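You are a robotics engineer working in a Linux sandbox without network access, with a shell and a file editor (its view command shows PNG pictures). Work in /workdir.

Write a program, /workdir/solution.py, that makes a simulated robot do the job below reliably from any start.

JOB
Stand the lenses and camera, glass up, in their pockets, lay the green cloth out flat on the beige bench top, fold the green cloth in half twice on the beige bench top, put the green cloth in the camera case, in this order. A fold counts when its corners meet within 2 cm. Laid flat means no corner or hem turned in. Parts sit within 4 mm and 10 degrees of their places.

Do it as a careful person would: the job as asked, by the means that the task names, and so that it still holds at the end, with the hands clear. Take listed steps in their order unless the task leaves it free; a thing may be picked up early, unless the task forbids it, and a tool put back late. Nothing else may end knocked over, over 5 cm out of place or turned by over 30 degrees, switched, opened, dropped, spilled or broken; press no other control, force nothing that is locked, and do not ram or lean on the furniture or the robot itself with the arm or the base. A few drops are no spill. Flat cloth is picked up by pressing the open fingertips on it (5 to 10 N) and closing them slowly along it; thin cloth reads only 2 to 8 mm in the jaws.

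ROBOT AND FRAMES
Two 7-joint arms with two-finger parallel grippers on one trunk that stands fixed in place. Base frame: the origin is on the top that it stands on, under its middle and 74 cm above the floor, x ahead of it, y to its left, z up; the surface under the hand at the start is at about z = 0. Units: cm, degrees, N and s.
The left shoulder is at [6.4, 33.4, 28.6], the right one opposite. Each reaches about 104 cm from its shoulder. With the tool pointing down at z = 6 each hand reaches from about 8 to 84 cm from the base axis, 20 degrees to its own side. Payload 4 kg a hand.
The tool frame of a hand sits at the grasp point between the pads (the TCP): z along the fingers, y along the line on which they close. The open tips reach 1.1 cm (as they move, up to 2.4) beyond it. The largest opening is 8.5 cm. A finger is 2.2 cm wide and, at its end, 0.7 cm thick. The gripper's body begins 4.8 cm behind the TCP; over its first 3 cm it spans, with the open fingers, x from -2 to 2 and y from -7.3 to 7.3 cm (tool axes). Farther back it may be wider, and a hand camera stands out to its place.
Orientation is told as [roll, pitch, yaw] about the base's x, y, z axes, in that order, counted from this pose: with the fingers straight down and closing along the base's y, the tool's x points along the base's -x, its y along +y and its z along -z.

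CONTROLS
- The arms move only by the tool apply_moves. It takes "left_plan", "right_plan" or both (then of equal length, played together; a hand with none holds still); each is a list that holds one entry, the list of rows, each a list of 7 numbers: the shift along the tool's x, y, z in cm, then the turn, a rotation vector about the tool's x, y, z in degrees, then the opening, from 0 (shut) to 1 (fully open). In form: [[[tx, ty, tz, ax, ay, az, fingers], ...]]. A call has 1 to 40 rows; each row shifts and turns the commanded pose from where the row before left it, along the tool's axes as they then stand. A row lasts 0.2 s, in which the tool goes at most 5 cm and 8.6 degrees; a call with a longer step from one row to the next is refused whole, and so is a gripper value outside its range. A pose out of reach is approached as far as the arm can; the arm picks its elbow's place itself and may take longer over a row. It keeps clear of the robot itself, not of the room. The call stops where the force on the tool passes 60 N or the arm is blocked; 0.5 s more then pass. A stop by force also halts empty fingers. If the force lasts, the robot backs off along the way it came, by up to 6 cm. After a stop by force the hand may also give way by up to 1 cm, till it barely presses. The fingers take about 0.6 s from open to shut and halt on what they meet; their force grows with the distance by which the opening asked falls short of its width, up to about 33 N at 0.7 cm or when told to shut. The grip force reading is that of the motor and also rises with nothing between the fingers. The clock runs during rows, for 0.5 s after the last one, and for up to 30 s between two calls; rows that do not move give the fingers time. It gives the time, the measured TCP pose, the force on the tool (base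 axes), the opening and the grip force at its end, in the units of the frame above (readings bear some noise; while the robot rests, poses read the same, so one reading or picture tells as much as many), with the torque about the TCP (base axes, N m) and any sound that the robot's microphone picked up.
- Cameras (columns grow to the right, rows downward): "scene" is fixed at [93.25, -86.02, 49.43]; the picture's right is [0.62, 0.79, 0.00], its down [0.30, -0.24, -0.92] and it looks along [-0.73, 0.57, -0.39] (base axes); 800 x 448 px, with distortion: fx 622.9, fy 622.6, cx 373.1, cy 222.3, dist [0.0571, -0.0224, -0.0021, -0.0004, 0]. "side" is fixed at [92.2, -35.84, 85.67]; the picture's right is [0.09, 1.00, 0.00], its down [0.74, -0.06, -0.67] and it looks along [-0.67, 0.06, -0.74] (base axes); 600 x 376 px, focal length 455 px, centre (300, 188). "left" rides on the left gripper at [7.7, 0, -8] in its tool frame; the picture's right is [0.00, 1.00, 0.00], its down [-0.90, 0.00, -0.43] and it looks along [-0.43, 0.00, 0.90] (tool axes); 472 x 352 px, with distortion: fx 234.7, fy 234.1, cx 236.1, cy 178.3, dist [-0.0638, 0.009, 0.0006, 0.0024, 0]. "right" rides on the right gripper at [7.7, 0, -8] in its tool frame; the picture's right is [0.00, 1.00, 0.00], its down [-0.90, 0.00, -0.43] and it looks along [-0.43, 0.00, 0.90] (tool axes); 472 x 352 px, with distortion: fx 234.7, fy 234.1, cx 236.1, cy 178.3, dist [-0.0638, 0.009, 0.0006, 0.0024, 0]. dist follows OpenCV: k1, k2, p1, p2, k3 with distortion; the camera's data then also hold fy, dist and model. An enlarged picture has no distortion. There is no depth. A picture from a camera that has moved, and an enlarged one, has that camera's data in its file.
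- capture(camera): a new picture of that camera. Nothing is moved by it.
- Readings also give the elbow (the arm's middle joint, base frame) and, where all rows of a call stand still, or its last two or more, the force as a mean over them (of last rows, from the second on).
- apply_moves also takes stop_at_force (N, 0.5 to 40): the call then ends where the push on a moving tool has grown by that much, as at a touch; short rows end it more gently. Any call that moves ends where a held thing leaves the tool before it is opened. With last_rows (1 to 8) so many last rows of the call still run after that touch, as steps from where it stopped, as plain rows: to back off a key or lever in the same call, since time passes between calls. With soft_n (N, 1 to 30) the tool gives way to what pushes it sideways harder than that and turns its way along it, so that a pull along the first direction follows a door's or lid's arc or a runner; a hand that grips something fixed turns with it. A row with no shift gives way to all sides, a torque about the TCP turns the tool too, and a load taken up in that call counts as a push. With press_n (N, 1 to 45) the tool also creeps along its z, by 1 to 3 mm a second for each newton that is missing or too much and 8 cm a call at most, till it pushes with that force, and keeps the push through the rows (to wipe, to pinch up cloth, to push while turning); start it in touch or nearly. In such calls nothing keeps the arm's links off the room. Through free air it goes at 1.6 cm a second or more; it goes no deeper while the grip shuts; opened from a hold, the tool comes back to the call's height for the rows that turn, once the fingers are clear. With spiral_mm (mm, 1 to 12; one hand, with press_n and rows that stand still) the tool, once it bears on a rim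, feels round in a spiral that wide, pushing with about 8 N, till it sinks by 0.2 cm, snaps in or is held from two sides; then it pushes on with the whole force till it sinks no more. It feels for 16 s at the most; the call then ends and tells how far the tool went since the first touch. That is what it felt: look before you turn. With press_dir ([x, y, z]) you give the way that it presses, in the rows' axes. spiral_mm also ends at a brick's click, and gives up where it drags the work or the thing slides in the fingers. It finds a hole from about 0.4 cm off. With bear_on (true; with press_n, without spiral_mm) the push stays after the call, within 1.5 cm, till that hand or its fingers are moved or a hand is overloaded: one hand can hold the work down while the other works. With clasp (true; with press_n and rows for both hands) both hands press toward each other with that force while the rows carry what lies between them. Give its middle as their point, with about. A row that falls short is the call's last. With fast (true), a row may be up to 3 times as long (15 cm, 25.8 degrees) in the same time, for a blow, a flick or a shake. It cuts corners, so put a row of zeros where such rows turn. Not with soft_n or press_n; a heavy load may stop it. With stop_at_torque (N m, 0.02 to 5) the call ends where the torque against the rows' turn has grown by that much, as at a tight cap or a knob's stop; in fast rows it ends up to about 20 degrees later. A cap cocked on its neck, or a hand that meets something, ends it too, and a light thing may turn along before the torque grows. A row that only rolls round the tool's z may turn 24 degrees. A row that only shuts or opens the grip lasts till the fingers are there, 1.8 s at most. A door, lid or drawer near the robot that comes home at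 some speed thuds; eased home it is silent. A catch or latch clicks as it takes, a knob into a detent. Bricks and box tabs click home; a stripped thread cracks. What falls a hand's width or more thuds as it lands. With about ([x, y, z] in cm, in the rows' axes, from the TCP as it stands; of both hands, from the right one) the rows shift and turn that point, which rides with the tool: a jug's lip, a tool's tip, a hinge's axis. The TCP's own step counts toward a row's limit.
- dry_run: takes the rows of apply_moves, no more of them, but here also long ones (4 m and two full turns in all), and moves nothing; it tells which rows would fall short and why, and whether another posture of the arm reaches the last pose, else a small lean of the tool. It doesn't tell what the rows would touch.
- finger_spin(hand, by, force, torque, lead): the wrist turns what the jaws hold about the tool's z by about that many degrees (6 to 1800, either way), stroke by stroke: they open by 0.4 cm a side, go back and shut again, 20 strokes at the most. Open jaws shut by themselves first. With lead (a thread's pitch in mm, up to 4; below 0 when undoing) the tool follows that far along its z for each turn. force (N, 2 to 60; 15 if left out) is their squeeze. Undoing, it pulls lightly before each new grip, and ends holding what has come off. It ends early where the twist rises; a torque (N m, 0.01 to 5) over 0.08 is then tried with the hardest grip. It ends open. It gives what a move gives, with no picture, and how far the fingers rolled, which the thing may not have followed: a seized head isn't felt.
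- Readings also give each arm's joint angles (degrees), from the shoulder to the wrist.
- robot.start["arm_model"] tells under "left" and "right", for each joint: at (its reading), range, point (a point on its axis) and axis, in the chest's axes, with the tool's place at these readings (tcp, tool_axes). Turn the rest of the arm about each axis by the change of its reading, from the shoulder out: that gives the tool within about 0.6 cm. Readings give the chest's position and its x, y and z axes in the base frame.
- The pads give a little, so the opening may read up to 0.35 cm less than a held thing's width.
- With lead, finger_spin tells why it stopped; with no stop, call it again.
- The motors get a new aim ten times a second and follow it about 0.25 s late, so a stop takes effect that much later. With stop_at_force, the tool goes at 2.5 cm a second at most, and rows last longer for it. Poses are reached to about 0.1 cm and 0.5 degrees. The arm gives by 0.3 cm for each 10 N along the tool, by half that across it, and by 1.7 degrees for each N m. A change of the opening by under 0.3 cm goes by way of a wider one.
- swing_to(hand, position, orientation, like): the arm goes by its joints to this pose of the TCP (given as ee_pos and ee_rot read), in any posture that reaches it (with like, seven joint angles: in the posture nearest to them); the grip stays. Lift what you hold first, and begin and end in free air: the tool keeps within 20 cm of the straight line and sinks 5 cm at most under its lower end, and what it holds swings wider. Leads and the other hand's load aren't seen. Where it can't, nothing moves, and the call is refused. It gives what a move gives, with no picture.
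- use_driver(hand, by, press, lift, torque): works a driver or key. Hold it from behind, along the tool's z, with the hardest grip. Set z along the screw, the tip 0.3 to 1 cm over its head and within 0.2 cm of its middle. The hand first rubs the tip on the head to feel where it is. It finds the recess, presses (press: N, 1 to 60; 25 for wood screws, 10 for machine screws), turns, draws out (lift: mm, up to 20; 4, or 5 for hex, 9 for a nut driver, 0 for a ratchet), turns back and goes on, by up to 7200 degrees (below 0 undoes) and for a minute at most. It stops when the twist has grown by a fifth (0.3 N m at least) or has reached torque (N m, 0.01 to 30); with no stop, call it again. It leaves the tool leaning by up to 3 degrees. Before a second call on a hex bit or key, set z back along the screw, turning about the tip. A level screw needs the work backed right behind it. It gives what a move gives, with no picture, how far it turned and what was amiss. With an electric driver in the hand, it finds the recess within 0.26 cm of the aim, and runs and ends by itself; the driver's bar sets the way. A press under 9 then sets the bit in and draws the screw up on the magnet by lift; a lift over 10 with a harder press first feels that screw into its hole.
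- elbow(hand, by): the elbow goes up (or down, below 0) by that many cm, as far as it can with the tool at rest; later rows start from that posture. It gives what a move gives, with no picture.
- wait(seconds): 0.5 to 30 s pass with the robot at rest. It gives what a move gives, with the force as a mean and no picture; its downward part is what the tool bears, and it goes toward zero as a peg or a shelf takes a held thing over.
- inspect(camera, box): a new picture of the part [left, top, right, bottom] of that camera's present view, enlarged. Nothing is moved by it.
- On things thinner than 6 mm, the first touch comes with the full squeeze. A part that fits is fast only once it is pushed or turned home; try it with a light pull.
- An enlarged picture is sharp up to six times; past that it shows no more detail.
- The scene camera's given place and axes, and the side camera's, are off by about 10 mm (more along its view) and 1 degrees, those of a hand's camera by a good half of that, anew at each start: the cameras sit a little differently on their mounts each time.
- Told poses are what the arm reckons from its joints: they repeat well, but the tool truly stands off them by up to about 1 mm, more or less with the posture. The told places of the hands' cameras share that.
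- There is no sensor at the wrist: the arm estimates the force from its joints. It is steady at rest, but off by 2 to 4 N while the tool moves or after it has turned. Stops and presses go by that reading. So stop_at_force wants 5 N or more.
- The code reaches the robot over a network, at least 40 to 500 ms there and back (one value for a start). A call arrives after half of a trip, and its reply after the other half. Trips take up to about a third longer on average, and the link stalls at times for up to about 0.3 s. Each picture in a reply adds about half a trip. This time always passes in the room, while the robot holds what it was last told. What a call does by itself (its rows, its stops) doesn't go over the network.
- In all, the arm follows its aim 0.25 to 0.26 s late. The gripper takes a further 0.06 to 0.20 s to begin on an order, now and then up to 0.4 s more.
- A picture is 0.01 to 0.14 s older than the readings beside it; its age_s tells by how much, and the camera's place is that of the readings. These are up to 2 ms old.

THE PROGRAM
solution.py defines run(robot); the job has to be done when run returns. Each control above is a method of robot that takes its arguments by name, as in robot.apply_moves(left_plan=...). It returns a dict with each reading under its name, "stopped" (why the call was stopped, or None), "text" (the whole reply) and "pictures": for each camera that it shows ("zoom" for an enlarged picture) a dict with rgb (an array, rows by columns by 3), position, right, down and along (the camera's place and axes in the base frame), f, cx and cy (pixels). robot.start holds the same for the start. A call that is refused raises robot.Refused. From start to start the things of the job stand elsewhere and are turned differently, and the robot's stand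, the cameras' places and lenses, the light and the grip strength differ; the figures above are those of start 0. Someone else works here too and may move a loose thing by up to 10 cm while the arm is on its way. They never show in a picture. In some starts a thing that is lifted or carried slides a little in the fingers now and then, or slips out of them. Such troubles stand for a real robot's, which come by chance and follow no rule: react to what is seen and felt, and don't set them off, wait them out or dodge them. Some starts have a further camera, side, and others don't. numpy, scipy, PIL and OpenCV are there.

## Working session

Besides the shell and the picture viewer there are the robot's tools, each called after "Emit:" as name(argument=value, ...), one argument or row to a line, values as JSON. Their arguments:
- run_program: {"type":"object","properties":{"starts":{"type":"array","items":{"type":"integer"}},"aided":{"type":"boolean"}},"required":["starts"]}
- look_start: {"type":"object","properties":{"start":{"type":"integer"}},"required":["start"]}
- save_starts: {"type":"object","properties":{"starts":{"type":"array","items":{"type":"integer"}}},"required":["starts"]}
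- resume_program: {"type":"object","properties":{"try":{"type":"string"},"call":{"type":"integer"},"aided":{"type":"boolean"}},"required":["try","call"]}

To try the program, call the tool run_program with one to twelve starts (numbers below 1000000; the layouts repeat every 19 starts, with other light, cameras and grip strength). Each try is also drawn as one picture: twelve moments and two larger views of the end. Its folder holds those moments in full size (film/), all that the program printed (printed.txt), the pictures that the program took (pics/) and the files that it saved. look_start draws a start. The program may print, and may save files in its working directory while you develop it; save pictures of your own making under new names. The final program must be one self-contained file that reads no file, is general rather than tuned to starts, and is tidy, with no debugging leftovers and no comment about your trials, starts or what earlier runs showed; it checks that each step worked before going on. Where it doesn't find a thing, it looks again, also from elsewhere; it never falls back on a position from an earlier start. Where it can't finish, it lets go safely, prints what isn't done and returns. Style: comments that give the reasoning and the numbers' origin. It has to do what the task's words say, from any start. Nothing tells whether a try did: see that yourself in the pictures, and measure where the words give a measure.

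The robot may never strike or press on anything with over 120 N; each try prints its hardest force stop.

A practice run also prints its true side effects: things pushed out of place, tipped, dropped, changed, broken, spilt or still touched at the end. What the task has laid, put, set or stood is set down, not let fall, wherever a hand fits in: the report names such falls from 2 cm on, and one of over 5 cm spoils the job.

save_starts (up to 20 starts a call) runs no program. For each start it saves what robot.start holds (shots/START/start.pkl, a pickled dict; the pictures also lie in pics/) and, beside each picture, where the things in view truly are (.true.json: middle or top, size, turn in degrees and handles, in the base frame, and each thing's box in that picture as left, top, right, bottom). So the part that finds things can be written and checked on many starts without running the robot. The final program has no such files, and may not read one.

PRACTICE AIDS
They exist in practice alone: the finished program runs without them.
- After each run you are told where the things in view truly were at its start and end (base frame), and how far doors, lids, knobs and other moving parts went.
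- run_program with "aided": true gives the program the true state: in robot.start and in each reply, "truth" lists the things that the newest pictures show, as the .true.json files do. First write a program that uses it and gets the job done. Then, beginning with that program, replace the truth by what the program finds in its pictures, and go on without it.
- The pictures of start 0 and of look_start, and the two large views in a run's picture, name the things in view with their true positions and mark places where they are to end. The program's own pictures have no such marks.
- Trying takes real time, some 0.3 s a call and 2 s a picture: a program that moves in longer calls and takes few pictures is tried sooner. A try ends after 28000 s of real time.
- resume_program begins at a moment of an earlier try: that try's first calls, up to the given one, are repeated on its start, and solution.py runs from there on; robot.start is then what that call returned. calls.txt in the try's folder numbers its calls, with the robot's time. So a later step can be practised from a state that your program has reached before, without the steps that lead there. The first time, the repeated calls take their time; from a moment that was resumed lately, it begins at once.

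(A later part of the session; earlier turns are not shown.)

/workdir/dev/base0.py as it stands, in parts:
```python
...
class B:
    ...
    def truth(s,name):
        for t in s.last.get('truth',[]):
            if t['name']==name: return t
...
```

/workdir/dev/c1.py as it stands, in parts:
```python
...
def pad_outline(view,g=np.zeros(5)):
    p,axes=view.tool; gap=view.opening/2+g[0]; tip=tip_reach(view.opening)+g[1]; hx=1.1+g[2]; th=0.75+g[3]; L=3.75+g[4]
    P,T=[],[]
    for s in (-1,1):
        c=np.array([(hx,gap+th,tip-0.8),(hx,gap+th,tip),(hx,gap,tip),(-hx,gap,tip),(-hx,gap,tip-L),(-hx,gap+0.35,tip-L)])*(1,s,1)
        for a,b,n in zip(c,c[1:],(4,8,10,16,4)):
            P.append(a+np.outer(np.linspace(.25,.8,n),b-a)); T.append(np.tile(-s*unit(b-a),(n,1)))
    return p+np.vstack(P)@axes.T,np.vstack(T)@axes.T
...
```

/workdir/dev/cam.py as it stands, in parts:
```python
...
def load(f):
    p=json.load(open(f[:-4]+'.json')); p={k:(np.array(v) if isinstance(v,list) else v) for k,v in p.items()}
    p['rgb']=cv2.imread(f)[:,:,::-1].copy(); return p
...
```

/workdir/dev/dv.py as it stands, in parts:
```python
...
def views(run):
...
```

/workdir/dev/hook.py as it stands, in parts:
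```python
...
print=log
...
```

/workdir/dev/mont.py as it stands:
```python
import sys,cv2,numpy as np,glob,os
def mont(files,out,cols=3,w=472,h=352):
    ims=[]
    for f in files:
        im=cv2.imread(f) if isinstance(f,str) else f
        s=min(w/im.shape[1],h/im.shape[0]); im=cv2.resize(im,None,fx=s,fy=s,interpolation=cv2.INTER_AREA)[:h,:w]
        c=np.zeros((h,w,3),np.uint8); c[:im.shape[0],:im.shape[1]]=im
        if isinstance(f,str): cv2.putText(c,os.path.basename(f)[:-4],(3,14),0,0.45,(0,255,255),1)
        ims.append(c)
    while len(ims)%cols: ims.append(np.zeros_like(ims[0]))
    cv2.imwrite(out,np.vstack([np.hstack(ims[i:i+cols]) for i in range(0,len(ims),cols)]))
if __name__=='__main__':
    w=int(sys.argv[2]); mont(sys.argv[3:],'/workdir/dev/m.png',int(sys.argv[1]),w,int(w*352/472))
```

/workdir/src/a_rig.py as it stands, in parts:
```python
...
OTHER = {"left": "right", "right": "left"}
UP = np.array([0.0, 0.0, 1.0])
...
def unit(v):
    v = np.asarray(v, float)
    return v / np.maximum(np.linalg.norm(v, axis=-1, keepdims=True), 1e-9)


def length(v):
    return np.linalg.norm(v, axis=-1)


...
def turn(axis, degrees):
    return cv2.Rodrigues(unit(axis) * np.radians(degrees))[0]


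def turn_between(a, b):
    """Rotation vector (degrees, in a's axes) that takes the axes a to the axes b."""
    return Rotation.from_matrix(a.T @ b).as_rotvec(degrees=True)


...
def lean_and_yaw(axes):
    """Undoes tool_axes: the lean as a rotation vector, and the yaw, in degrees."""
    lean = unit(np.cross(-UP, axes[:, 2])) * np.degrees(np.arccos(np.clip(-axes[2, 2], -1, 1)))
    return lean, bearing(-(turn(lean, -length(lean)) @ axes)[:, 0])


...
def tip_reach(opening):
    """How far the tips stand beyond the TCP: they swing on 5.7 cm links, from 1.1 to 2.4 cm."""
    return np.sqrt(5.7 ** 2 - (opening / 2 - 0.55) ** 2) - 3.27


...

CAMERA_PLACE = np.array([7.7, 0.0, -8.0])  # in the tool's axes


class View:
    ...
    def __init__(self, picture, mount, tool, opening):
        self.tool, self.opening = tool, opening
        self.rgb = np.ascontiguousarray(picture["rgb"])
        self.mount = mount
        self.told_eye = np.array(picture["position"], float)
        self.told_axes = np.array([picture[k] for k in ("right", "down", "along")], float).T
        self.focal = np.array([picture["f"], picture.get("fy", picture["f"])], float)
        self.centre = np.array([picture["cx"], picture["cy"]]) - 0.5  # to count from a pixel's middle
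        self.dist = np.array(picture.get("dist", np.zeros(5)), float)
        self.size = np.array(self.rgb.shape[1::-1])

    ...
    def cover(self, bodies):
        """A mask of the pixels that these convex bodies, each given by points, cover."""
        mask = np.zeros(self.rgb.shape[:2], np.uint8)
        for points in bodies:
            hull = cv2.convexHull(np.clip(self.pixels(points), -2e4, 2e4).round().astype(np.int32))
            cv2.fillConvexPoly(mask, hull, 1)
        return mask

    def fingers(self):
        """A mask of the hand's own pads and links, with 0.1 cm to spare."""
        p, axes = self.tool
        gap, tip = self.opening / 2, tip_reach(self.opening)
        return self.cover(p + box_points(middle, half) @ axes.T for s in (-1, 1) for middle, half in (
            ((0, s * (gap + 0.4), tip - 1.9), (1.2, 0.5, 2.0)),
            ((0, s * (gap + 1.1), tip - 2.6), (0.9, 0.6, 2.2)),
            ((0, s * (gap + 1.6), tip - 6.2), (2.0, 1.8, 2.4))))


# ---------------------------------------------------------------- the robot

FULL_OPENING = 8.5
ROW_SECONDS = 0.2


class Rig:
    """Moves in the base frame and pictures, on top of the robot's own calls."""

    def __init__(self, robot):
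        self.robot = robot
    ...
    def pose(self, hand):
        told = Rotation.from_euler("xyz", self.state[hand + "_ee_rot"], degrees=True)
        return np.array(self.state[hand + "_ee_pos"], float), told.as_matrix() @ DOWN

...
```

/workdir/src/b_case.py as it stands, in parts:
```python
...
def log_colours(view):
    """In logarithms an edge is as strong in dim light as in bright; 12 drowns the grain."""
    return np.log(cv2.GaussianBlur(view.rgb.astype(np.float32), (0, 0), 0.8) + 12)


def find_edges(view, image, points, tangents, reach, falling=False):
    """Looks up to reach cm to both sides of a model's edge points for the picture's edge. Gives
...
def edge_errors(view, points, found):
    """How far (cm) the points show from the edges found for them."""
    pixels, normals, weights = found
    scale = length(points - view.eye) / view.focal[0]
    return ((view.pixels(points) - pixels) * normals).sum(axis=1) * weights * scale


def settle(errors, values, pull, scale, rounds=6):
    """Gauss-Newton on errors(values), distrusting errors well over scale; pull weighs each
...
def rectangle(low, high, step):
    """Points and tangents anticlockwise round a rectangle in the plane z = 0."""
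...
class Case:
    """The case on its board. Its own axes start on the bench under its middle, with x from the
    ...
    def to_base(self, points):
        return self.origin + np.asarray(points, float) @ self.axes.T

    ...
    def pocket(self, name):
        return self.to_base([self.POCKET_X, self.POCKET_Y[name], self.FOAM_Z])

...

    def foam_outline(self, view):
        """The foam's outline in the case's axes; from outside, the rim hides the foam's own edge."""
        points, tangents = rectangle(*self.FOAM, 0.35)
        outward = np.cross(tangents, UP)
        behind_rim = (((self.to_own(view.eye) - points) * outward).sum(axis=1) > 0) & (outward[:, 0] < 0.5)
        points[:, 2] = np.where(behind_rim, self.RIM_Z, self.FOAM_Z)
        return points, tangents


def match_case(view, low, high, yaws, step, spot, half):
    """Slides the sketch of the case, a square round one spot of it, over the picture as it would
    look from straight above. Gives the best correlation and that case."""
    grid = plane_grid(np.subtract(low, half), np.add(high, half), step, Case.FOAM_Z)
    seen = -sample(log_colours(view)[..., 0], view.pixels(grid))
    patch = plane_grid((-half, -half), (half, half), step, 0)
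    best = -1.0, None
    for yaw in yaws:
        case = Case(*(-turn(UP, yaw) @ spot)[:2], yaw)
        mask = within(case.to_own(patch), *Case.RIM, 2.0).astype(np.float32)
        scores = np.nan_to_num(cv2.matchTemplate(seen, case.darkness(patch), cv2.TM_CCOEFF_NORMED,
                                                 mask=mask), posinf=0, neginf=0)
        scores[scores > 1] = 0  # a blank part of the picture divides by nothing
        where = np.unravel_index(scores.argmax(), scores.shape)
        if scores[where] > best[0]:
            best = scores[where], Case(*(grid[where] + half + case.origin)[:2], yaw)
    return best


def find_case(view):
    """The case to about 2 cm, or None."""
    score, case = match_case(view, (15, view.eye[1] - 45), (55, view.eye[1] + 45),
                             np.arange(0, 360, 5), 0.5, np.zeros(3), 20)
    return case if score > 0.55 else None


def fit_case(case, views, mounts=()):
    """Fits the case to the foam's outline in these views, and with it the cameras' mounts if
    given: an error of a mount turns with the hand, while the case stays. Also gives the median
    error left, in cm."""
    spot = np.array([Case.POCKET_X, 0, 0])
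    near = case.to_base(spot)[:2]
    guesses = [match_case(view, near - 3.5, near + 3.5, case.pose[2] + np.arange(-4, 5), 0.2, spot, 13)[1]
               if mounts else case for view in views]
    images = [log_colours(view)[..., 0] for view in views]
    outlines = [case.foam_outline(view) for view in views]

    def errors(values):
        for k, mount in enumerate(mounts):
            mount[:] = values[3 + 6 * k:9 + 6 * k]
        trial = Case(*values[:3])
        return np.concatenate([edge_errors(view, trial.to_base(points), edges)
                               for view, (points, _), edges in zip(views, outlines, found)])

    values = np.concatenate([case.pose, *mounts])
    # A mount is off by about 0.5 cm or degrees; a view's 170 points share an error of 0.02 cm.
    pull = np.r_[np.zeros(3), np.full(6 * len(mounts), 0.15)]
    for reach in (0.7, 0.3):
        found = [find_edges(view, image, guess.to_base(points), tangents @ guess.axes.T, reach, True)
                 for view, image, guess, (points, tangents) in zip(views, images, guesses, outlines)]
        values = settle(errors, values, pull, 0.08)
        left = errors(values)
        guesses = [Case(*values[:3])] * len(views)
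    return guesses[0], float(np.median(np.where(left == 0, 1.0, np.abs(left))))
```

View /workdir/dev/m.png

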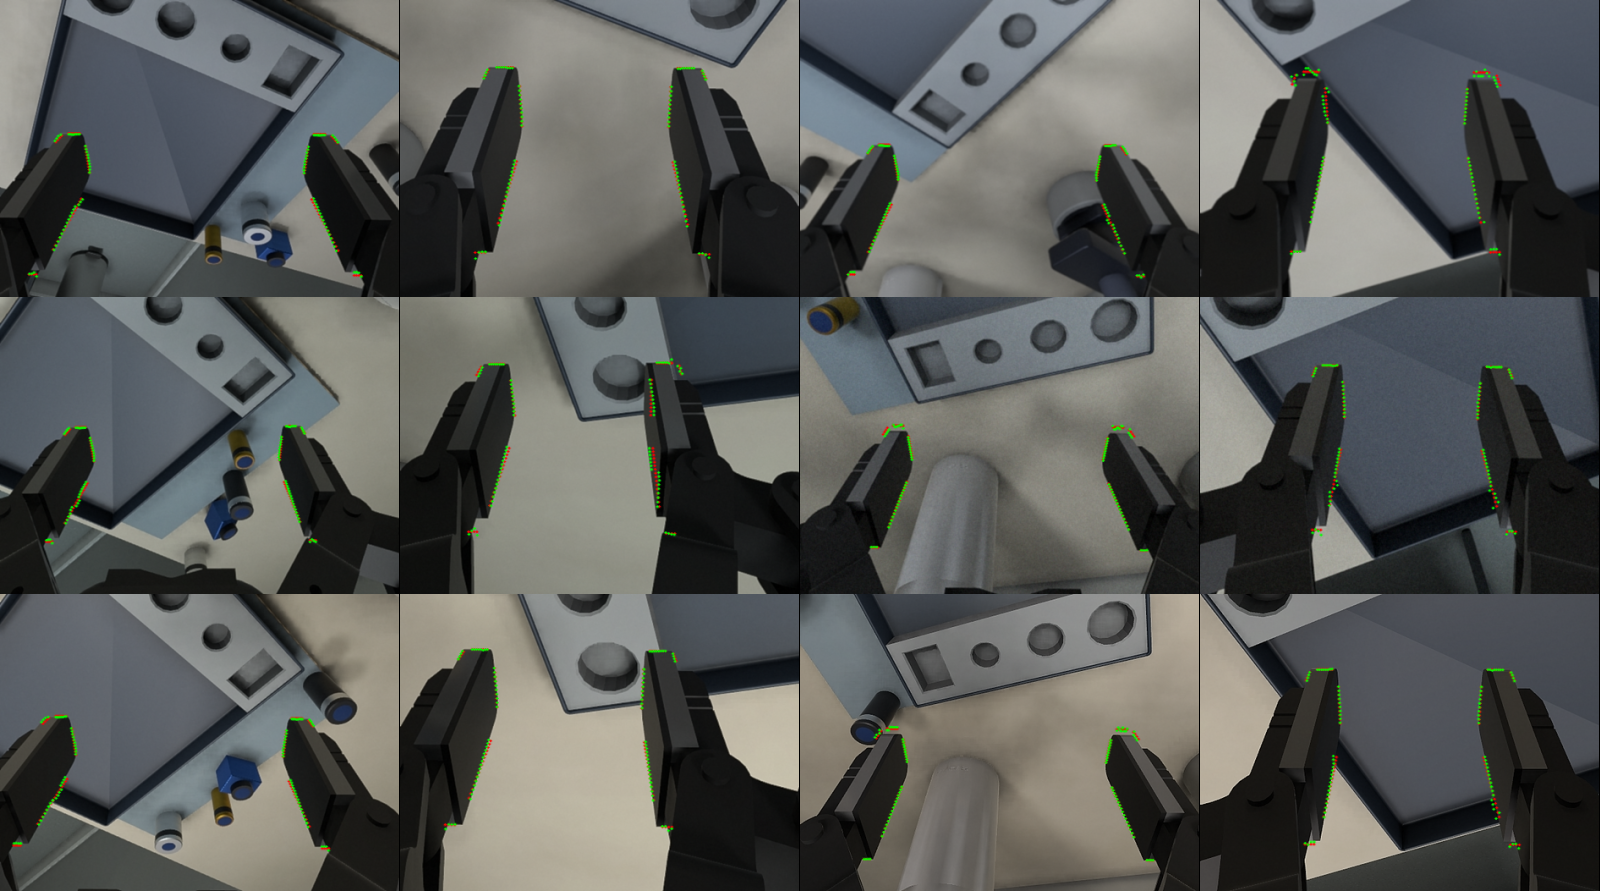

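```bash
cd /workdir/dev && cat > c2.py <<'E'
from dv import *
import dv,sys
from c1 import pad_outline
from scipy.optimize import least_squares
import scipy.sparse as sp
D=pickle.load(open('c1.pkl','rb'))
seg=np.tile(np.repeat(np.arange(5),(4,8,10,16,4)),2)
# shared: foam x0,x1,y, foamz, rimz ; per opening: dy tip, dy far edge, dz
USEF=float(sys.argv[1])
def res1(d,m,g):
    s,h,cy,m0,it=d; out=[]
    for kind,v,P,f in it:
        v.mount[:]=m[:6]
        if not hasattr(v,'f0'): v.f0=v.focal.copy()
        v.focal=v.f0*(1+m[6]/100)
        if kind=='s':
            Q=P.copy(); Q[:,0]+=np.where(abs(P[:,0]+15.05)<1e-3,g[0],0)+np.where(abs(P[:,0]+8.2)<1e-3,g[1],0); Q[:,1]+=np.where(abs(abs(P[:,1])-11.15)<1e-3,g[2]*np.sign(P[:,1]),0)
            Q[:,2]+=np.where(P[:,2]>3.4,g[4],g[3])
            out.append(edge_errors(v,Q+[36.5,cy,0]+m[7:10],f))
        else:
            k=5 if v.opening>6 else 8
            A=pad_outline(v,np.array([g[k],g[k+2],0,0,0]))[0]; B=pad_outline(v,np.array([g[k+1],g[k+2],0,0,0]))[0]
            out.append(3*edge_errors(v,np.where((seg==3)[:,None],B,A),f)*np.isin(seg,(1,2,3)))
    return np.r_[np.concatenate(out),m[6]*USEF,m[7:10]*0.5]
def res(x): return np.concatenate([res1(d,x[11+10*i:21+10*i],x[:11]) for i,d in enumerate(D)])
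x0=np.r_[np.zeros(11),np.concatenate([np.r_[d[3],0,0,0,0] for d in D])]; x0[7]=x0[10]=-0.3
n=[len(res1(d,x0[11+10*i:21+10*i],x0[:11])) for i,d in enumerate(D)]
S=sp.hstack([np.ones((sum(n),11)),sp.block_diag([np.ones((k,10)) for k in n])])
r=least_squares(res,x0,jac_sparsity=S,loss='cauchy',f_scale=0.06,diff_step=None,max_nfev=60,x_scale='jac')
np.set_printoptions(precision=3); print(r.x[:11],r.cost); np.set_printoptions(precision=2)
M=r.x[11:].reshape(-1,10)
for d,m in zip(D,M): print(d[0],d[1],m,'%.3f'%np.median(abs(res1(d,m,r.x[:11]))))
print('mean',M.mean(0),'\nstd',M.std(0))
E
time python3 c2.py 0.001; python3 c2.py 100 | grep -v "left\|right"
```

```text
[ 0.006  0.007 -0.003  0.005 -0.235 -0.097  0.021 -0.252 -0.04   0.029 -0.267] 16.603556087543833
0 left [ 0.09  0.1   0.87 -0.24 -0.15 -0.24 -0.5   0.1  -0.07  0.05] 0.016
0 right [ 0.11 -0.46 -0.18 -0.14 -0.15  0.03  0.37  0.09 -0.07 -0.05] 0.009
1 left [-0.05 -0.39 -1.    0.15 -0.48  0.08  0.06  0.02 -0.05  0.  ] 0.019
1 right [ 0.23 -0.89 -0.89  0.27 -0.43  0.23  0.03  0.05  0.11 -0.03] 0.015
2 left [-0.46  0.33  0.72 -0.31 -0.77  0.54 -0.17 -0.05  0.01 -0.08] 0.015
2 right [-0.21  0.22  0.36 -0.83 -1.18  0.   -0.3  -0.02  0.08  0.05] 0.028
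3 left [ 0.49 -0.74 -0.84 -1.28  0.46  0.42 -0.31  0.13  0.03 -0.05] 0.036
3 right [-0.31 -0.07 -0.69  0.01 -0.22 -0.5  -0.04  0.05 -0.04  0.04] 0.018
4 left [-0.25 -0.57 -0.25  0.15  0.56 -0.3  -0.3  -0.02  0.1  -0.01] 0.015
4 right [ 0.82  0.26 -0.08 -0.37 -1.34 -0.6  -0.22  0.01  0.05  0.06] 0.034
5 left [ 0.18 -0.08  0.05 -0.2   0.5   0.19 -0.24  0.04 -0.1  -0.01] 0.013
5 right [ 0.06  0.39 -1.76  0.31  0.17  0.44 -0.07  0.03  0.01 -0.06] 0.011
6 left [ 0.51  0.01  0.14 -0.59  0.07 -0.09 -0.07 -0.02 -0.07 -0.02] 0.012
6 right [ 0.1   0.25 -0.46  0.33  0.76  0.11 -0.2  -0.03  0.03 -0.  ] 0.012
7 left [ 0.58  0.08  0.29 -0.68  0.17 -0.69 -0.39  0.06 -0.07  0.09] 0.029
7 right [-0.18 -0.37 -0.21 -0.13 -0.24 -0.15  0.07 -0.01  0.01 -0.1 ] 0.011
8 left [-0.43  0.25 -0.25 -0.61  0.   -0.09 -0.5   0.04 -0.06  0.04] 0.027
8 right [-0.08  0.01  0.69 -0.11 -0.22  0.11 -0.06 -0.02  0.07  0.01] 0.013
9 left [-0.01 -0.03  0.35 -0.34  0.62 -0.64 -0.16 -0.01  0.05 -0.  ] 0.013
9 right [-0.21  0.36  1.18  0.72 -0.6   0.16 -0.14  0.03 -0.04 -0.11] 0.037
10 left [-0.21 -0.37  1.84 -0.03 -0.17 -0.23 -0.3  -0.01  0.06  0.02] 0.014
10 right [-0.24 -0.42 -0.01  0.81 -0.42 -0.4   0.08  0.02 -0.05  0.04] 0.030
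11 left [-0.3   0.16 -0.33 -0.81  0.26  0.66 -0.11 -0.01 -0.13 -0.06] 0.015
11 right [-0.09 -0.26 -0.05  0.63 -0.4   0.36 -0.37 -0.02  0.04  0.06] 0.011
mean [ 0.01 -0.09 -0.02 -0.14 -0.13 -0.03 -0.16  0.02 -0.   -0.  ] 
std [0.32 0.35 0.75 0.5  0.52 0.37 0.2  0.04 0.07 0.05]
[ 0.011  0.006 -0.011 -0.005 -0.243 -0.1    0.022 -0.243 -0.04   0.03  -0.259] 16.680661334872703
mean [ 0.01 -0.1  -0.03 -0.13 -0.13 -0.02 -0.    0.02 -0.   -0.01] 
std [0.32 0.35 0.74 0.5  0.52 0.37 0.   0.04 0.07 0.05]
real	0m35.116s
user	0m40.340s
sys	0m0.168s
```

```bash
cd /workdir/dev && python3 - <<'E'
from dv import *
V=views('008_start3')
np.set_printoptions(precision=4)
for n in (1,3,4,5,6,7): v=V[n]; p,a=v.tool; print(n,v.centre,v.focal,v.size,a.T@(v.told_eye-p),(a.T@v.told_axes).T.ravel())
E
```

```text
1 [235.6 177.8] [234.7 234.1] [472 352] [ 7.77    0.0004 -8.01  ] [-0.0004  1.     -0.0007 -0.9031 -0.0007 -0.4294 -0.4294  0.0004  0.9031]
3 [266.5 267.9] [326. 326.] [472 351] [ 7.6254 -0.0408 -8.0034] [-0.      1.      0.0009 -0.9026  0.0004 -0.4306 -0.4306 -0.0008  0.9026]
4 [239.1  90.2] [328.2 328.2] [472 351] [ 7.626  -0.0419 -7.9934] [ 0.      0.9999  0.0008 -0.9026  0.0004 -0.4306 -0.4306 -0.0008  0.9026]
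5 [232.9 282.7] [585.3 585.3] [472 351] [ 7.7343 -0.0545 -8.0174] [ 0.0009  1.      0.0001 -0.9032  0.0009 -0.4292 -0.4293  0.0003  0.9033]
6 [257.9 245.1] [297.2 297.2] [472 351] [ 7.7168  0.0341 -8.0079] [-0.      0.9999 -0.0019 -0.9025 -0.0008 -0.4307 -0.4307  0.0016  0.9024]
7 [239.5   6.9] [523.4 523.4] [472 351] [ 7.7168  0.0341 -8.0079] [-0.0001  0.9999 -0.0019 -0.9025 -0.0009 -0.4307 -0.4307  0.0016  0.9024]
```

```bash
cd /workdir/dev && python3 - <<'E'
from dv import *
np.set_printoptions(precision=3)
for s in (3,5):
  V=views(f'008_start{s}')
  for n in list(V)[:34]:
    v=V[n]; p,a=v.tool; print(n,v.d['hand'][0],p,v.told_eye-(p+a@CAMERA_PLACE),'other',v.d['pose'][OTHER[v.d['hand']]][0],v.d['pic'].get('age_s')) if s==3 or n<8 else 0
print(V[3].d['pic'])
E
```

```text
1 l [43.01 12.   39.99] [ 0.07  -0.001  0.01 ] other [ 39.98 -45.    40.  ] 0.034
2 r [ 39.98 -45.    40.  ] [-0.01  -0.017 -0.07 ] other [43.01 12.   39.99] 0.039
3 l [26.14 20.55 18.08] [0.082 0.023 0.003] other [ 39.98 -45.    40.  ] 0.043
4 l [26.14 20.55 18.08] [ 0.082  0.023 -0.007] other [ 39.98 -45.    40.  ] 0.037
5 l [30.16 19.31 27.15] [0.058 0.03  0.013] other [ 39.98 -45.    40.  ] 0.028
6 l [27.04 22.15 18.05] [0.038 0.008 0.003] other [ 39.98 -45.    40.  ] 0.043
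7 l [27.04 22.15 18.05] [0.038 0.008 0.003] other [ 39.98 -45.    40.  ] 0.037
8 r [26.28 21.47 18.07] [-0.016 -0.053 -0.057] other [39.92 54.03 35.01] 0.035
9 r [26.28 21.47 18.07] [-0.026 -0.053 -0.047] other [39.92 54.03 35.01] 0.038
10 r [23.69 17.34 27.36] [ 0.024 -0.043 -0.096] other [39.93 54.02 35.01] 0.049
11 r [23.99 19.96 17.93] [-0.02  -0.034 -0.07 ] other [39.93 54.02 35.01] 0.03
12 r [23.99 19.96 17.93] [-0.02  -0.034 -0.06 ] other [39.93 54.02 35.01] 0.034
13 r [ 31.07 -38.89  27.22] [ 0.013  0.008 -0.067] other [39.93 54.01 35.01] 0.047
14 r [ 34.07 -31.64   3.2 ] [ 0.035 -0.013 -0.081] other [39.93 54.02 35.01] 0.039
15 l [36.46  3.25 29.59] [0.073 0.009 0.011] other [ 37.91 -19.08  48.38] 0.022
16 l [ 35.76 -24.67  28.06] [0.051 0.028 0.044] other [ 38.02 -66.72   5.8 ] 0.037
17 l [ 33.66 -32.16   3.02] [ 0.084  0.04  -0.028] other [ 38.01 -66.71   5.8 ] 0.034
18 r [ 41.34 -36.96  28.45] [-0.01  -0.046 -0.08 ] other [ 23.09 -19.02   5.26] 0.037
19 r [ 47.54 -35.8    3.54] [-0.    -0.016 -0.052] other [ 23.09 -19.02   5.26] 0.049
20 r [ 41.45 -36.96  28.37] [-0.015 -0.075 -0.05 ] other [ 23.09 -19.02   5.26] 0.03
21 r [ 46.75 -35.92   3.27] [ 0.022 -0.014 -0.056] other [ 23.09 -19.02   5.27] 0.048
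22 r [ 40.46 -34.71  36.33] [-0.01 -0.05 -0.07] other [40.13 12.87 30.05] 0.048
23 r [ 53.85 -49.01   2.97] [-0.006 -0.074 -0.083] other [40.13 12.86 30.05] 0.049
24 l [ 51.18 -18.86   2.97] [0.083 0.044 0.016] other [ 53.87 -49.01   2.97] 0.034
25 r [ 40.5  -34.85  36.44] [-0.021 -0.034 -0.053] other [40.03 12.93 30.02] 0.052
26 r [ 25.95 -49.02   3.37] [ 0.027 -0.025 -0.043] other [40.04 12.91 29.98] 0.035
27 l [ 26.39 -18.1    3.04] [ 0.054  0.053 -0.014] other [ 25.95 -49.01   3.37] 0.053
28 r [ 42.12 -34.47  23.95] [-0.008 -0.062 -0.049] other [40.1  13.03 29.92] 0.024
29 r [ 42.12 -34.47  23.95] [-0.008 -0.072 -0.049] other [40.1  13.03 29.92] 0.031
30 r [ 42.12 -34.47  23.95] [-0.008 -0.072 -0.059] other [40.1  13.03 29.92] 0.035
31 r [ 54.54 -18.97   3.69] [-0.046 -0.035 -0.069] other [40.11 13.03 29.93] 0.03
32 l [ 40.56 -18.58   3.26] [ 0.071  0.041 -0.   ] other [ 54.54 -18.96   3.69] 0.052
33 r [ 43.24 -42.39  16.02] [-0.021 -0.008 -0.088] other [40.09 12.92 30.09] 0.05
34 r [ 50.38 -36.86   3.34] [ 0.009 -0.044 -0.068] other [40.08 12.9  30.09] 0.03
1 l [43.   11.99 40.02] [ 0.012 -0.081 -0.01 ] other [ 40.01 -44.95  39.96] 0.045
2 r [ 40.01 -44.95  39.96] [-0.22  -0.021 -0.36 ] other [43.   11.99 40.02] 0.025
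3 l [24.62 -8.39 18.16] [ 0.01  -0.086  0.029] other [ 40.   -44.96  39.96] 0.03
4 l [24.62 -8.39 18.16] [ 0.01  -0.086  0.029] other [ 40.   -44.96  39.96] 0.047
5 l [23.32 -3.75 27.35] [-0.003 -0.044 -0.008] other [ 40.01 -44.95  39.96] 0.017
6 l [26.1  -7.72 18.04] [-0.006 -0.079  0.054] other [ 40.01 -44.95  39.96] 0.029
7 l [26.1  -7.72 18.04] [-0.006 -0.079  0.054] other [ 40.01 -44.95  39.96] 0.033
{'position': array([ 17.24, -12.  ,  25.69]), 'right': array([-0.43 ,  0.903,  0.001]), 'down': array([0.789, 0.375, 0.486]), 'along': array([ 0.439,  0.21 , -0.874]), 'f': 407.7, 'cx': 241.4, 'cy': 262.0, 'age_s': 0.03, 'rgb': array([[[164, 168, 165],
        [163, 167, 163],
        [163, 167, 162],
        ...,
        [116, 119, 116],
        [117, 119, 116],
        [116, 118, 114]],

       [[165, 168, 166],
        [166, 168, 165],
        [164, 168, 165],
        ...,
        [115, 118, 116],
        [115, 117, 114],
        [116, 118, 113]],

       [[165, 168, 166],
        [165, 168, 165],
        [164, 167, 165],
        ...,
        [116, 118, 115],
        [116, 117, 114],
        [116, 119, 114]],

       ...,

       [[ 72,  82,  94],
        [ 71,  81,  94],
        [ 70,  80,  92],
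        ...,
        [148, 151, 146],
        [148, 151, 146],
        [147, 150, 144]],

       [[ 70,  80,  93],
        [ 70,  78,  93],
        [ 71,  80,  93],
        ...,
        [149, 151, 146],
        [148, 151, 145],
        [148, 149, 144]],

       [[ 69,  79,  93],
        [ 70,  80,  94],
        [ 70,  80,  95],
        ...,
        [149, 151, 147],
        [149, 152, 146],
        [147, 148, 144]]], shape=(351, 472, 3), dtype=uint8)}
```

```bash
cd /workdir/dev && python3 - <<'E'
from dv import *
np.set_printoptions(precision=2)
A=[]
for s in range(12):
  V=views(f'008_start{s}')
  for n in V:
    v=V[n]; p,a=v.tool; d=v.told_eye-(p+a@CAMERA_PLACE)
    R0=np.array([[0,1,0],[-0.9030,0,-0.4297],[-0.4297,0,0.9030]]).T
    r=turn_between(a@R0,v.told_axes); A.append(np.r_[d,r])
    if length(d)>0.2 or length(r)>0.3: print(s,n,v.d['hand'],p,d,r,lean_and_yaw(a))
A=np.array(A); print(len(A),np.median(A,0),np.median(abs(A),0))
E
sed -n 1,4p ../runs/008_start5/log.txt; sed -n 1,12p ../runs/008_start5/calls.txt | cut -c1-300
```

```text
0 1 left [42.97 12.   40.02] [0.11 0.07 0.01] [-0.09  0.27 -0.44] (array([-0.1, -0.2,  0. ]), 179.69982546685327)
4 29 right [ 42.27 -40.41  23.97] [ 0.02  0.08 -0.1 ] [-0.04 -0.04 -0.52] (array([ -0.46, -18.  ,   0.  ]), 179.45248456207057)
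4 30 right [ 42.27 -40.41  23.97] [ 0.03  0.05 -0.1 ] [-0.04 -0.07 -0.49] (array([ -0.46, -18.  ,   0.  ]), 179.45248456207057)
5 2 right [ 40.01 -44.95  39.96] [-0.22 -0.02 -0.36] [ 0.03  0.04 -0.01] (array([-0.1,  0. ,  0. ]), 179.9)
5 8 right [26.26 -8.13 18.22] [-0.15  0.11 -0.33] [ 0.01 -0.05 -0.09] (array([ 0.92,  4.74, -0.  ]), 134.99430350833202)
5 9 right [26.26 -8.13 18.22] [-0.15  0.11 -0.33] [ 0.01 -0.05 -0.1 ] (array([ 0.92,  4.74, -0.  ]), 134.99430350833202)
5 10 right [26.84 -6.26 27.72] [-0.12 -0.1  -0.36] [-0.02  0.07 -0.01] (array([ 1.03, -0.8 ,  0.  ]), -127.9)
5 11 right [25.16 -7.12 18.02] [ 0.11 -0.07 -0.34] [-0.04  0.   -0.05] (array([-4.41, -2.15,  0.  ]), -30.69666308362857)
5 12 right [25.16 -7.12 18.02] [ 0.11 -0.07 -0.34] [-0.04 -0.   -0.04] (array([-4.41, -2.15,  0.  ]), -30.69666308362857)
5 13 right [ 19.41 -75.88  28.14] [-0.03  0.05 -0.36] [-0.02 -0.02 -0.14] (array([-17.17,  -5.06,   0.  ]), 107.35275289240884)
5 14 right [ 27.26 -69.48   2.98] [-0.1   0.15 -0.34] [-0.   -0.   -0.04] (array([-0.76,  1.66,  0.  ]), 105.29528721263857)
5 18 right [ 41.37 -42.97  28.36] [-0.13  0.01 -0.37] [ 0.04 -0.05 -0.05] (array([-2.54, -9.05,  0.  ]), 164.3)
5 19 right [ 40.88 -45.2    3.04] [-0.04  0.13 -0.33] [ 0.01 -0.01 -0.11] (array([-0.28,  1.59,  0.  ]), 92.69720728887503)
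5 20 right [ 40.34 -41.74  36.36] [-0.13 -0.02 -0.37] [-0.02 -0.05  0.  ] (array([ 1.5 , -9.91,  0.  ]), 179.53858395636416)
5 21 right [ 51.35 -55.57   2.93] [-0.08  0.13 -0.35] [-0.07  0.   -0.07] (array([-0.23,  1.49,  0.  ]), 94.89869092795928)
5 23 right [ 40.37 -41.54  36.36] [-0.12 -0.04 -0.39] [ 0.02 -0.07 -0.03] (array([ 1.46, -9.61,  0.  ]), 179.82596566322704)
5 24 right [ 24.84 -56.57   3.17] [-0.04  0.15 -0.35] [-0.01 -0.04 -0.06] (array([ 3.82, -1.56,  0.  ]), 90.54691908771915)
5 26 right [ 42.21 -40.54  24.  ] [-0.11 -0.02 -0.36] [-0.05 -0.05 -0.08] (array([ -0.23, -18.  ,   0.  ]), 179.86832308057748)
5 27 right [ 42.21 -40.54  24.  ] [-0.11 -0.05 -0.35] [-0.06 -0.08 -0.04] (array([ -0.23, -18.  ,   0.  ]), 179.86832308057748)
5 28 right [ 42.21 -40.54  24.  ] [-0.1  -0.06 -0.35] [-0.06 -0.09 -0.03] (array([ -0.23, -18.  ,   0.  ]), 179.86832308057748)
5 29 right [ 55.92 -25.16   2.82] [-0.19 -0.02 -0.34] [ 0.01 -0.02 -0.02] (array([-1.8 ,  0.07,  0.  ]), -179.19842907406897)
5 31 right [ 44.3  -49.    16.02] [-0.08  0.02 -0.39] [-0.   -0.01 -0.08] (array([  0.1, -17.9,   0. ]), -179.98425099532594)
5 32 right [ 55.04 -46.02   3.14] [-0.17 -0.02 -0.32] [ 0.03  0.02 -0.04] (array([-1.68, -0.34,  0.  ]), -175.20296728042933)
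5 34 right [35.02 -9.12 21.24] [-0.08  0.01 -0.35] [ 0.07 -0.02 -0.09] (array([  0. , -18.1,   0. ]), -180.0)
357 [-0.02 -0.01 -0.05 -0.04 -0.   -0.01] [0.04 0.04 0.06 0.05 0.04 0.04]
   #1 9s/13 swing r [ 40.01 -44.95  39.96] F[-2. -1. -0.] w8.51 g0 el[ 10. -35.  70.] 
   #2 18s/28 swing l [43.   11.99 40.02] F[ 1. -5. -5.] w8.51 g0 el[16. 28. 69.] 
   view 1 left #3
   view 2 right #4
1 8.8 s swing_to
2 17.6 s swing_to
3 17.7 s capture
4 17.8 s capture
5 23.6 s apply_moves
6 23.7 s inspect
7 23.8 s inspect
8 27.5 s apply_moves
9 27.6 s inspect
10 31.3 s apply_moves
11 31.4 s inspect
12 31.6 s inspect
```

```bash
cd /workdir/dev && sed 's/^USEF=.*/USEF=100\nR0=turn([0,1,0],-25.45)@np.array([[0,1,0],[-1,0,0],[0,0,1.]]).T\nfor d in D:\n  for _,v,_,_ in d[4]:\n    p,a=v.tool; v.told_eye=p+a@CAMERA_PLACE; v.told_axes=a@R0/' c2.py > c3.py && python3 c3.py; python3 - <<'E'
import pickle,numpy as np
from scipy.spatial.transform import Rotation
for s in range(20):
    d=pickle.load(open(f'/workdir/shots/{s}/start.pkl','rb')); o=[]
    for h in ('left','right'):
        a=Rotation.from_euler('xyz',d[h+'_ee_rot'],degrees=True).as_matrix()@np.diag([-1,1,-1.]); p=d['pictures'][h]
        o+=[np.round(a.T@(np.array(p['position'])-d[h+'_ee_pos']),2),np.round(a.T@p['along'],3),p['f'],p['rgb'].shape[:2]]
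    print(s,*o)
E
```

```text
[ 0.018  0.018 -0.004 -0.001 -0.281 -0.112  0.055 -0.279 -0.043  0.026 -0.293] 12.084457195246177
0 left [ 0.15  0.06  0.74 -0.34 -0.19 -0.29  0.   -0.   -0.01 -0.  ] 0.012
0 right [ 0.09 -0.5  -0.09 -0.29 -0.12 -0.    0.    0.09  0.01  0.02] 0.014
1 left [ 0.01 -0.3  -0.95  0.25 -0.56  0.05 -0.    0.04  0.01 -0.  ] 0.017
1 right [ 0.25 -0.93 -0.86  0.18 -0.45  0.19  0.    0.07  0.06  0.  ] 0.011
2 left [-0.43  0.26  0.64 -0.55 -0.82  0.48  0.    0.02  0.02 -0.08] 0.012
2 right [-0.2   0.25  0.3  -0.85 -1.19 -0.03  0.   -0.03 -0.01  0.1 ] 0.021
3 left [ 0.55 -0.74 -0.82 -1.24  0.35  0.35 -0.    0.03  0.03 -0.14] 0.030
3 right [-0.31 -0.21 -0.58 -0.14 -0.2  -0.48  0.    0.02  0.02 -0.03] 0.016
4 left [-0.11 -0.57 -0.31  0.05  0.33 -0.43 -0.    0.03  0.01 -0.03] 0.013
4 right [ 0.79  0.25 -0.08 -0.41 -1.29 -0.55 -0.   -0.04  0.02  0.09] 0.032
5 left [ 0.27 -0.02  0.01 -0.15  0.33  0.1  -0.    0.01 -0.02 -0.01] 0.012
5 right [ 0.06  0.34 -1.42  0.25  0.16  0.41 -0.    0.03  0.01 -0.04] 0.012
6 left [ 0.56  0.08  0.13 -0.48  0.03 -0.15 -0.   -0.01 -0.03 -0.02] 0.012
6 right [ 0.11  0.19 -0.43  0.26  0.75  0.06  0.    0.03  0.   -0.03] 0.010
7 left [ 0.6   0.07  0.33 -0.61  0.13 -0.63 -0.   -0.05  0.02 -0.06] 0.025
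7 right [-0.22 -0.38 -0.2  -0.19 -0.16 -0.09  0.   -0.    0.03 -0.05] 0.013
8 left [-0.41  0.35 -0.33 -0.48 -0.03 -0.17 -0.    0.02  0.01  0.01] 0.024
8 right [-0.07 -0.03  0.77 -0.21 -0.28  0.12  0.    0.01  0.02  0.02] 0.015
9 left [ 0.01  0.    0.33 -0.34  0.54 -0.55 -0.    0.04  0.01 -0.02] 0.011
9 right [-0.22  0.37  1.12  0.68 -0.61  0.25  0.    0.01  0.03 -0.03] 0.033
10 left [-0.18 -0.36  1.75 -0.1  -0.2  -0.25  0.    0.03  0.01  0.04] 0.011
10 right [-0.3  -0.51  0.12  0.73 -0.32 -0.38  0.   -0.07 -0.05  0.01] 0.023
11 left [-0.2   0.28 -0.41 -0.66  0.07  0.63 -0.    0.06 -0.05 -0.01] 0.011
11 right [-0.09 -0.28 -0.03  0.65 -0.44  0.39 -0.    0.02  0.01  0.02] 0.013
mean [ 0.03 -0.1  -0.01 -0.17 -0.17 -0.04  0.    0.01  0.01 -0.01] 
std [0.32 0.37 0.69 0.48 0.49 0.35 0.   0.04 0.02 0.05]
0 [ 7.62 -0.01 -8.  ] [-0.431 -0.001  0.903] 234.7 (352, 472) [ 7.72 -0.04 -7.91] [-0.43  -0.001  0.903] 234.7 (352, 472)
1 [ 7.71 -0.1  -8.02] [-0.43   0.002  0.903] 234.7 (352, 472) [ 7.71  0.05 -7.93] [-0.43   0.002  0.903] 234.7 (352, 472)
2 [ 7.76 -0.08 -8.02] [-0.43   0.002  0.903] 234.7 (352, 472) [ 7.71  0.04 -7.94] [-0.43   0.001  0.903] 234.7 (352, 472)
3 [ 7.62  0.05 -8.04] [-0.43  -0.     0.903] 234.7 (352, 472) [ 7.71 -0.02 -7.94] [-0.431 -0.     0.902] 234.7 (352, 472)
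4 [ 7.76  0.03 -8.01] [-0.431  0.001  0.902] 234.7 (352, 472) [ 7.64  0.03 -7.9 ] [-0.432  0.001  0.902] 234.7 (352, 472)
5 [ 7.68 -0.11 -8.03] [-0.431  0.001  0.902] 234.7 (352, 472) [ 7.61  0.04 -7.68] [-0.431  0.     0.902] 234.7 (352, 472)
6 [ 7.67 -0.06 -8.  ] [-0.43   0.001  0.903] 234.7 (352, 472) [ 7.71  0.02 -7.95] [-0.43   0.001  0.903] 234.7 (352, 472)
7 [ 7.64 -0.09 -8.05] [-0.432 -0.001  0.902] 234.7 (352, 472) [ 7.77 -0.01 -7.94] [-0.431  0.     0.902] 234.7 (352, 472)
8 [ 7.68 -0.12 -8.03] [-0.43   0.001  0.903] 234.7 (352, 472) [ 7.75  0.04 -7.89] [-0.431  0.001  0.903] 234.7 (352, 472)
9 [ 7.71  0.09 -8.03] [-0.43  -0.002  0.903] 234.7 (352, 472) [ 7.66  0.01 -7.94] [-0.43  -0.002  0.903] 234.7 (352, 472)
10 [ 7.76  0.08 -8.  ] [-0.432 -0.001  0.902] 234.7 (352, 472) [ 7.64  0.05 -7.91] [-0.43  -0.002  0.903] 234.7 (352, 472)
11 [ 7.74 -0.1  -8.01] [-0.43   0.     0.903] 234.7 (352, 472) [ 7.74  0.05 -7.94] [-0.43  -0.     0.903] 234.7 (352, 472)
12 [ 7.79 -0.05 -8.  ] [-0.43   0.     0.903] 234.7 (352, 472) [ 7.68  0.05 -7.92] [-0.43  -0.001  0.902] 234.7 (352, 472)
13 [ 7.65 -0.09 -8.01] [-0.431  0.001  0.902] 234.7 (352, 472) [ 7.74  0.   -7.93] [-0.431  0.001  0.902] 234.7 (352, 472)
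14 [ 7.66  0.14 -8.01] [-0.431  0.001  0.902] 234.7 (352, 472) [ 7.64 -0.05 -7.9 ] [-0.43   0.001  0.903] 234.7 (352, 472)
15 [ 7.78 -0.09 -8.02] [-0.43  -0.001  0.903] 234.7 (352, 472) [ 7.7   0.04 -7.89] [-0.431 -0.001  0.903] 234.7 (352, 472)
16 [ 7.61 -0.05 -8.02] [-0.432 -0.001  0.902] 234.7 (352, 472) [ 7.76 -0.04 -7.91] [-0.433 -0.     0.901] 234.7 (352, 472)
17 [ 7.6  -0.03 -8.02] [-0.43  -0.001  0.903] 234.7 (352, 472) [ 7.72 -0.07 -7.94] [-0.43  -0.002  0.903] 234.7 (352, 472)
18 [ 7.6  -0.05 -8.01] [-0.431 -0.001  0.902] 234.7 (352, 472) [ 7.73 -0.04 -7.92] [-0.43  -0.001  0.903] 234.7 (352, 472)
19 [ 7.59  0.02 -8.02] [-0.43   0.001  0.903] 234.7 (352, 472) [ 7.69 -0.05 -7.94] [-0.43   0.001  0.903] 234.7 (352, 472)
```

```bash
cd /workdir
python3 - <<'E'
import re
s=open('src/a_rig.py').read()
s=s.replace('''CAMERA_PLACE = np.array([7.7, 0.0, -8.0])  # in the tool's axes
''','''# A hand camera's place, and its right, down and along as columns, in the tool's axes.
CAMERA_PLACE = np.array([7.7, 0.0, -8.0])
CAMERA_AXES = turn([0, 1, 0], -25.45) @ turn(UP, 90)
''')
s=s.replace('''        self.told_eye = np.array(picture["position"], float)
        self.told_axes = np.array([picture[k] for k in ("right", "down", "along")], float).T
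''','''        # Counted from the told pose of the tool, so that its error cancels when the tool goes there.
        self.told_eye = tool[0] + tool[1] @ CAMERA_PLACE
        self.told_axes = tool[1] @ CAMERA_AXES
''')
s=s.replace('''        gap, tip = self.opening / 2, tip_reach(self.opening)
        return self.cover(''','''        gap, tip = self.opening / 2, tip_reach(self.opening) - 0.28  # as the pads show in pictures
        return self.cover(''')
s=s.replace('''            ((0, s * (gap + 1.6), tip - 6.2), (2.0, 1.8, 2.4))))
''','''            ((0, s * (gap + 1.6), tip - 6.2), (2.0, 1.8, 2.4))))

    def pad_outline(self):
        """Points and tangents on the three edges of each pad that stand against the background."""
        p, axes = self.tool
        gap, tip = self.opening / 2, tip_reach(self.opening) - 0.28
        edges = np.array([[(1.1, gap + 0.55, tip), (1.1, gap + 0.15, tip)],
                          [(0.55, gap - 0.04, tip), (-0.65, gap - 0.04, tip)],
                          [(-1.1, gap + 0.03, tip - 0.9), (-1.1, gap + 0.03, tip - 3.0)]])
        points = [np.linspace(a, b, 10) for s in (-1, 1) for a, b in edges * (1, s, 1)]
        tangents = [-s * unit(b - a) for s in (-1, 1) for a, b in edges * (1, s, 1)]
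        return p + np.vstack(points) @ axes.T, np.repeat(tangents, 10, axis=0) @ axes.T
''')
open('src/a_rig.py','w').write(s)
s=open('src/b_case.py').read()
a=s.index('    def foam_outline'); b=s.index('def match_case')
s=s[:a].rstrip()+'\n\n\n'+s[b:]
a=s.index('def fit_case')
s=s[:a]+'''def fit_case(case, views, mounts=(), pad_views=()):
    """Fits the case to the foam's outline in these views, and with it the cameras' mounts if
    given: an error of a mount turns with the hand while the case stays, and it shifts the hand's
    own pads in pad_views. Also gives the median error left, in cm."""
    spot = np.array([Case.POCKET_X, 0, 0])
    near = case.to_base(spot)[:2]
    guesses = [match_case(view, near - 3.5, near + 3.5, case.pose[2] + np.arange(-4, 5), 0.2, spot, 13)[1]
               for view in views]
    images = {view: log_colours(view)[..., 0] for view in (*views, *pad_views)}
    foam, tangents = rectangle(*Case.FOAM, 0.35)
    foam[:, 2] = Case.FOAM_Z

    def errors(values):
        for k, mount in enumerate(mounts):
            mount[:] = values[3 + 6 * k:9 + 6 * k]
        outline = Case(*values[:3]).to_base(foam)
        # The pads count more, as the arm's own errors don't move them.
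        return np.concatenate([edge_errors(view, outline, edges) for view, edges in zip(views, found)]
                              + [3 * edge_errors(view, view.pad_outline()[0], edges)
                                 for view, edges in zip(pad_views, found_pads)])

    values = np.concatenate([case.pose, *mounts])
    # A mount is off by about 0.5 cm or degrees; a view's 170 points share an error of 0.02 cm.
    pull = np.r_[np.zeros(3), np.full(6 * len(mounts), 0.15)]
    found_pads = []
    for reach in (0.7, 0.3, 0.2):
        found = [find_edges(view, images[view], guess.to_base(foam), tangents @ guess.axes.T, reach, True)
                 for view, guess in zip(views, guesses)]
        values = settle(errors, values, pull, 0.08)
        left = errors(values)
        guesses = [Case(*values[:3])] * len(views)
        found_pads = [find_edges(view, images[view], *view.pad_outline(), reach / 2.5, True)
                      for view in pad_views]
    return guesses[0], float(np.median(np.where(left == 0, 1.0, np.abs(left))))
'''
open('src/b_case.py','w').write(s)
E
cd dev && cat > c4.py <<'E'
from dv import *
for s in range(12):
    V=views(f'008_start{s}'); cy=V[3].truth['camera case']['centre'][1]; V[1].mount[:]=0; V[2].mount[:]=0
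    c,e=fit_case(find_case(V[1]),[V[n] for n in (3,5,6,8,10,11)],[V[1].mount,V[2].mount],[V[7],V[12]])
    print(s,c.pose-[36.5,cy,0],c.pocket('gold lens')-[24.9,cy+2.8,3.3],'%.3f'%e,V[1].mount,V[2].mount)
E
time python3 c4.py
```

```text
0 [ 0.03 -0.   -0.  ] [ 0.03 -0.    0.  ] 0.017 [ 0.17  0.05  0.73 -0.36 -0.26 -0.25] [ 0.42 -0.55 -0.   -0.44 -0.73 -0.2 ]
1 [ 0.09 -0.   -0.16] [0.09 0.03 0.  ] 0.014 [ 0.07 -0.29 -0.99  0.29 -0.76  0.29] [ 0.26 -1.01 -0.85  0.02 -0.47  0.29]
2 [0.01 0.03 0.13] [0.01 0.   0.  ] 0.018 [-0.42  0.39  0.6  -0.39 -0.82  0.41] [-0.44  0.32  0.36 -0.63 -0.7  -0.13]
3 [ 0.04 -0.02 -0.1 ] [0.04 0.   0.  ] 0.015 [ 0.39 -0.46 -0.95 -0.87  0.6   0.71] [-0.31 -0.28 -0.61 -0.34 -0.18 -0.43]
4 [0.05 0.02 0.02] [0.05 0.02 0.  ] 0.011 [-0.09 -0.59 -0.34 -0.03  0.26 -0.38] [ 0.23  0.27 -0.11 -0.31 -0.23 -0.34]
5 [ 0.03 -0.02 -0.05] [ 0.04 -0.01  0.  ] 0.010 [ 0.3  -0.03 -0.03 -0.16  0.23  0.18] [ 0.09  0.29 -1.46  0.11  0.1   0.51]
6 [ 0.03 -0.02 -0.01] [ 0.03 -0.02  0.  ] 0.014 [ 0.58  0.08  0.11 -0.49 -0.04 -0.1 ] [ 0.13  0.13 -0.46  0.1   0.71  0.14]
7 [ 0.01  0.01 -0.02] [0.01 0.01 0.  ] 0.013 [ 0.74  0.36  0.25 -0.11 -0.17 -0.53] [-0.22 -0.42 -0.19 -0.33 -0.15 -0.07]
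8 [ 0.04 -0.01 -0.05] [0.04 0.   0.  ] 0.015 [-0.38  0.37 -0.4  -0.43 -0.1  -0.04] [-0.05 -0.1   0.76 -0.36 -0.31  0.18]
9 [ 0.05 -0.04 -0.21] [0.06 0.   0.  ] 0.013 [ 0.05 -0.01  0.29 -0.38  0.43 -0.37] [-0.3   0.18  1.01  0.23 -0.4   0.35]
10 [-0.03 -0.03  0.06] [-0.03 -0.04  0.  ] 0.020 [-0.74 -0.35  1.87 -0.07  0.9  -0.07] [-0.39 -0.78  0.06  0.19 -0.06 -0.41]
11 [0.06 0.03 0.27] [ 0.04 -0.03  0.  ] 0.019 [-0.23  0.27 -0.43 -0.72  0.15  0.43] [-0.13 -0.29 -0.03  0.62 -0.32  0.2 ]
real	0m13.298s
user	0m13.396s
sys	0m0.092s
```

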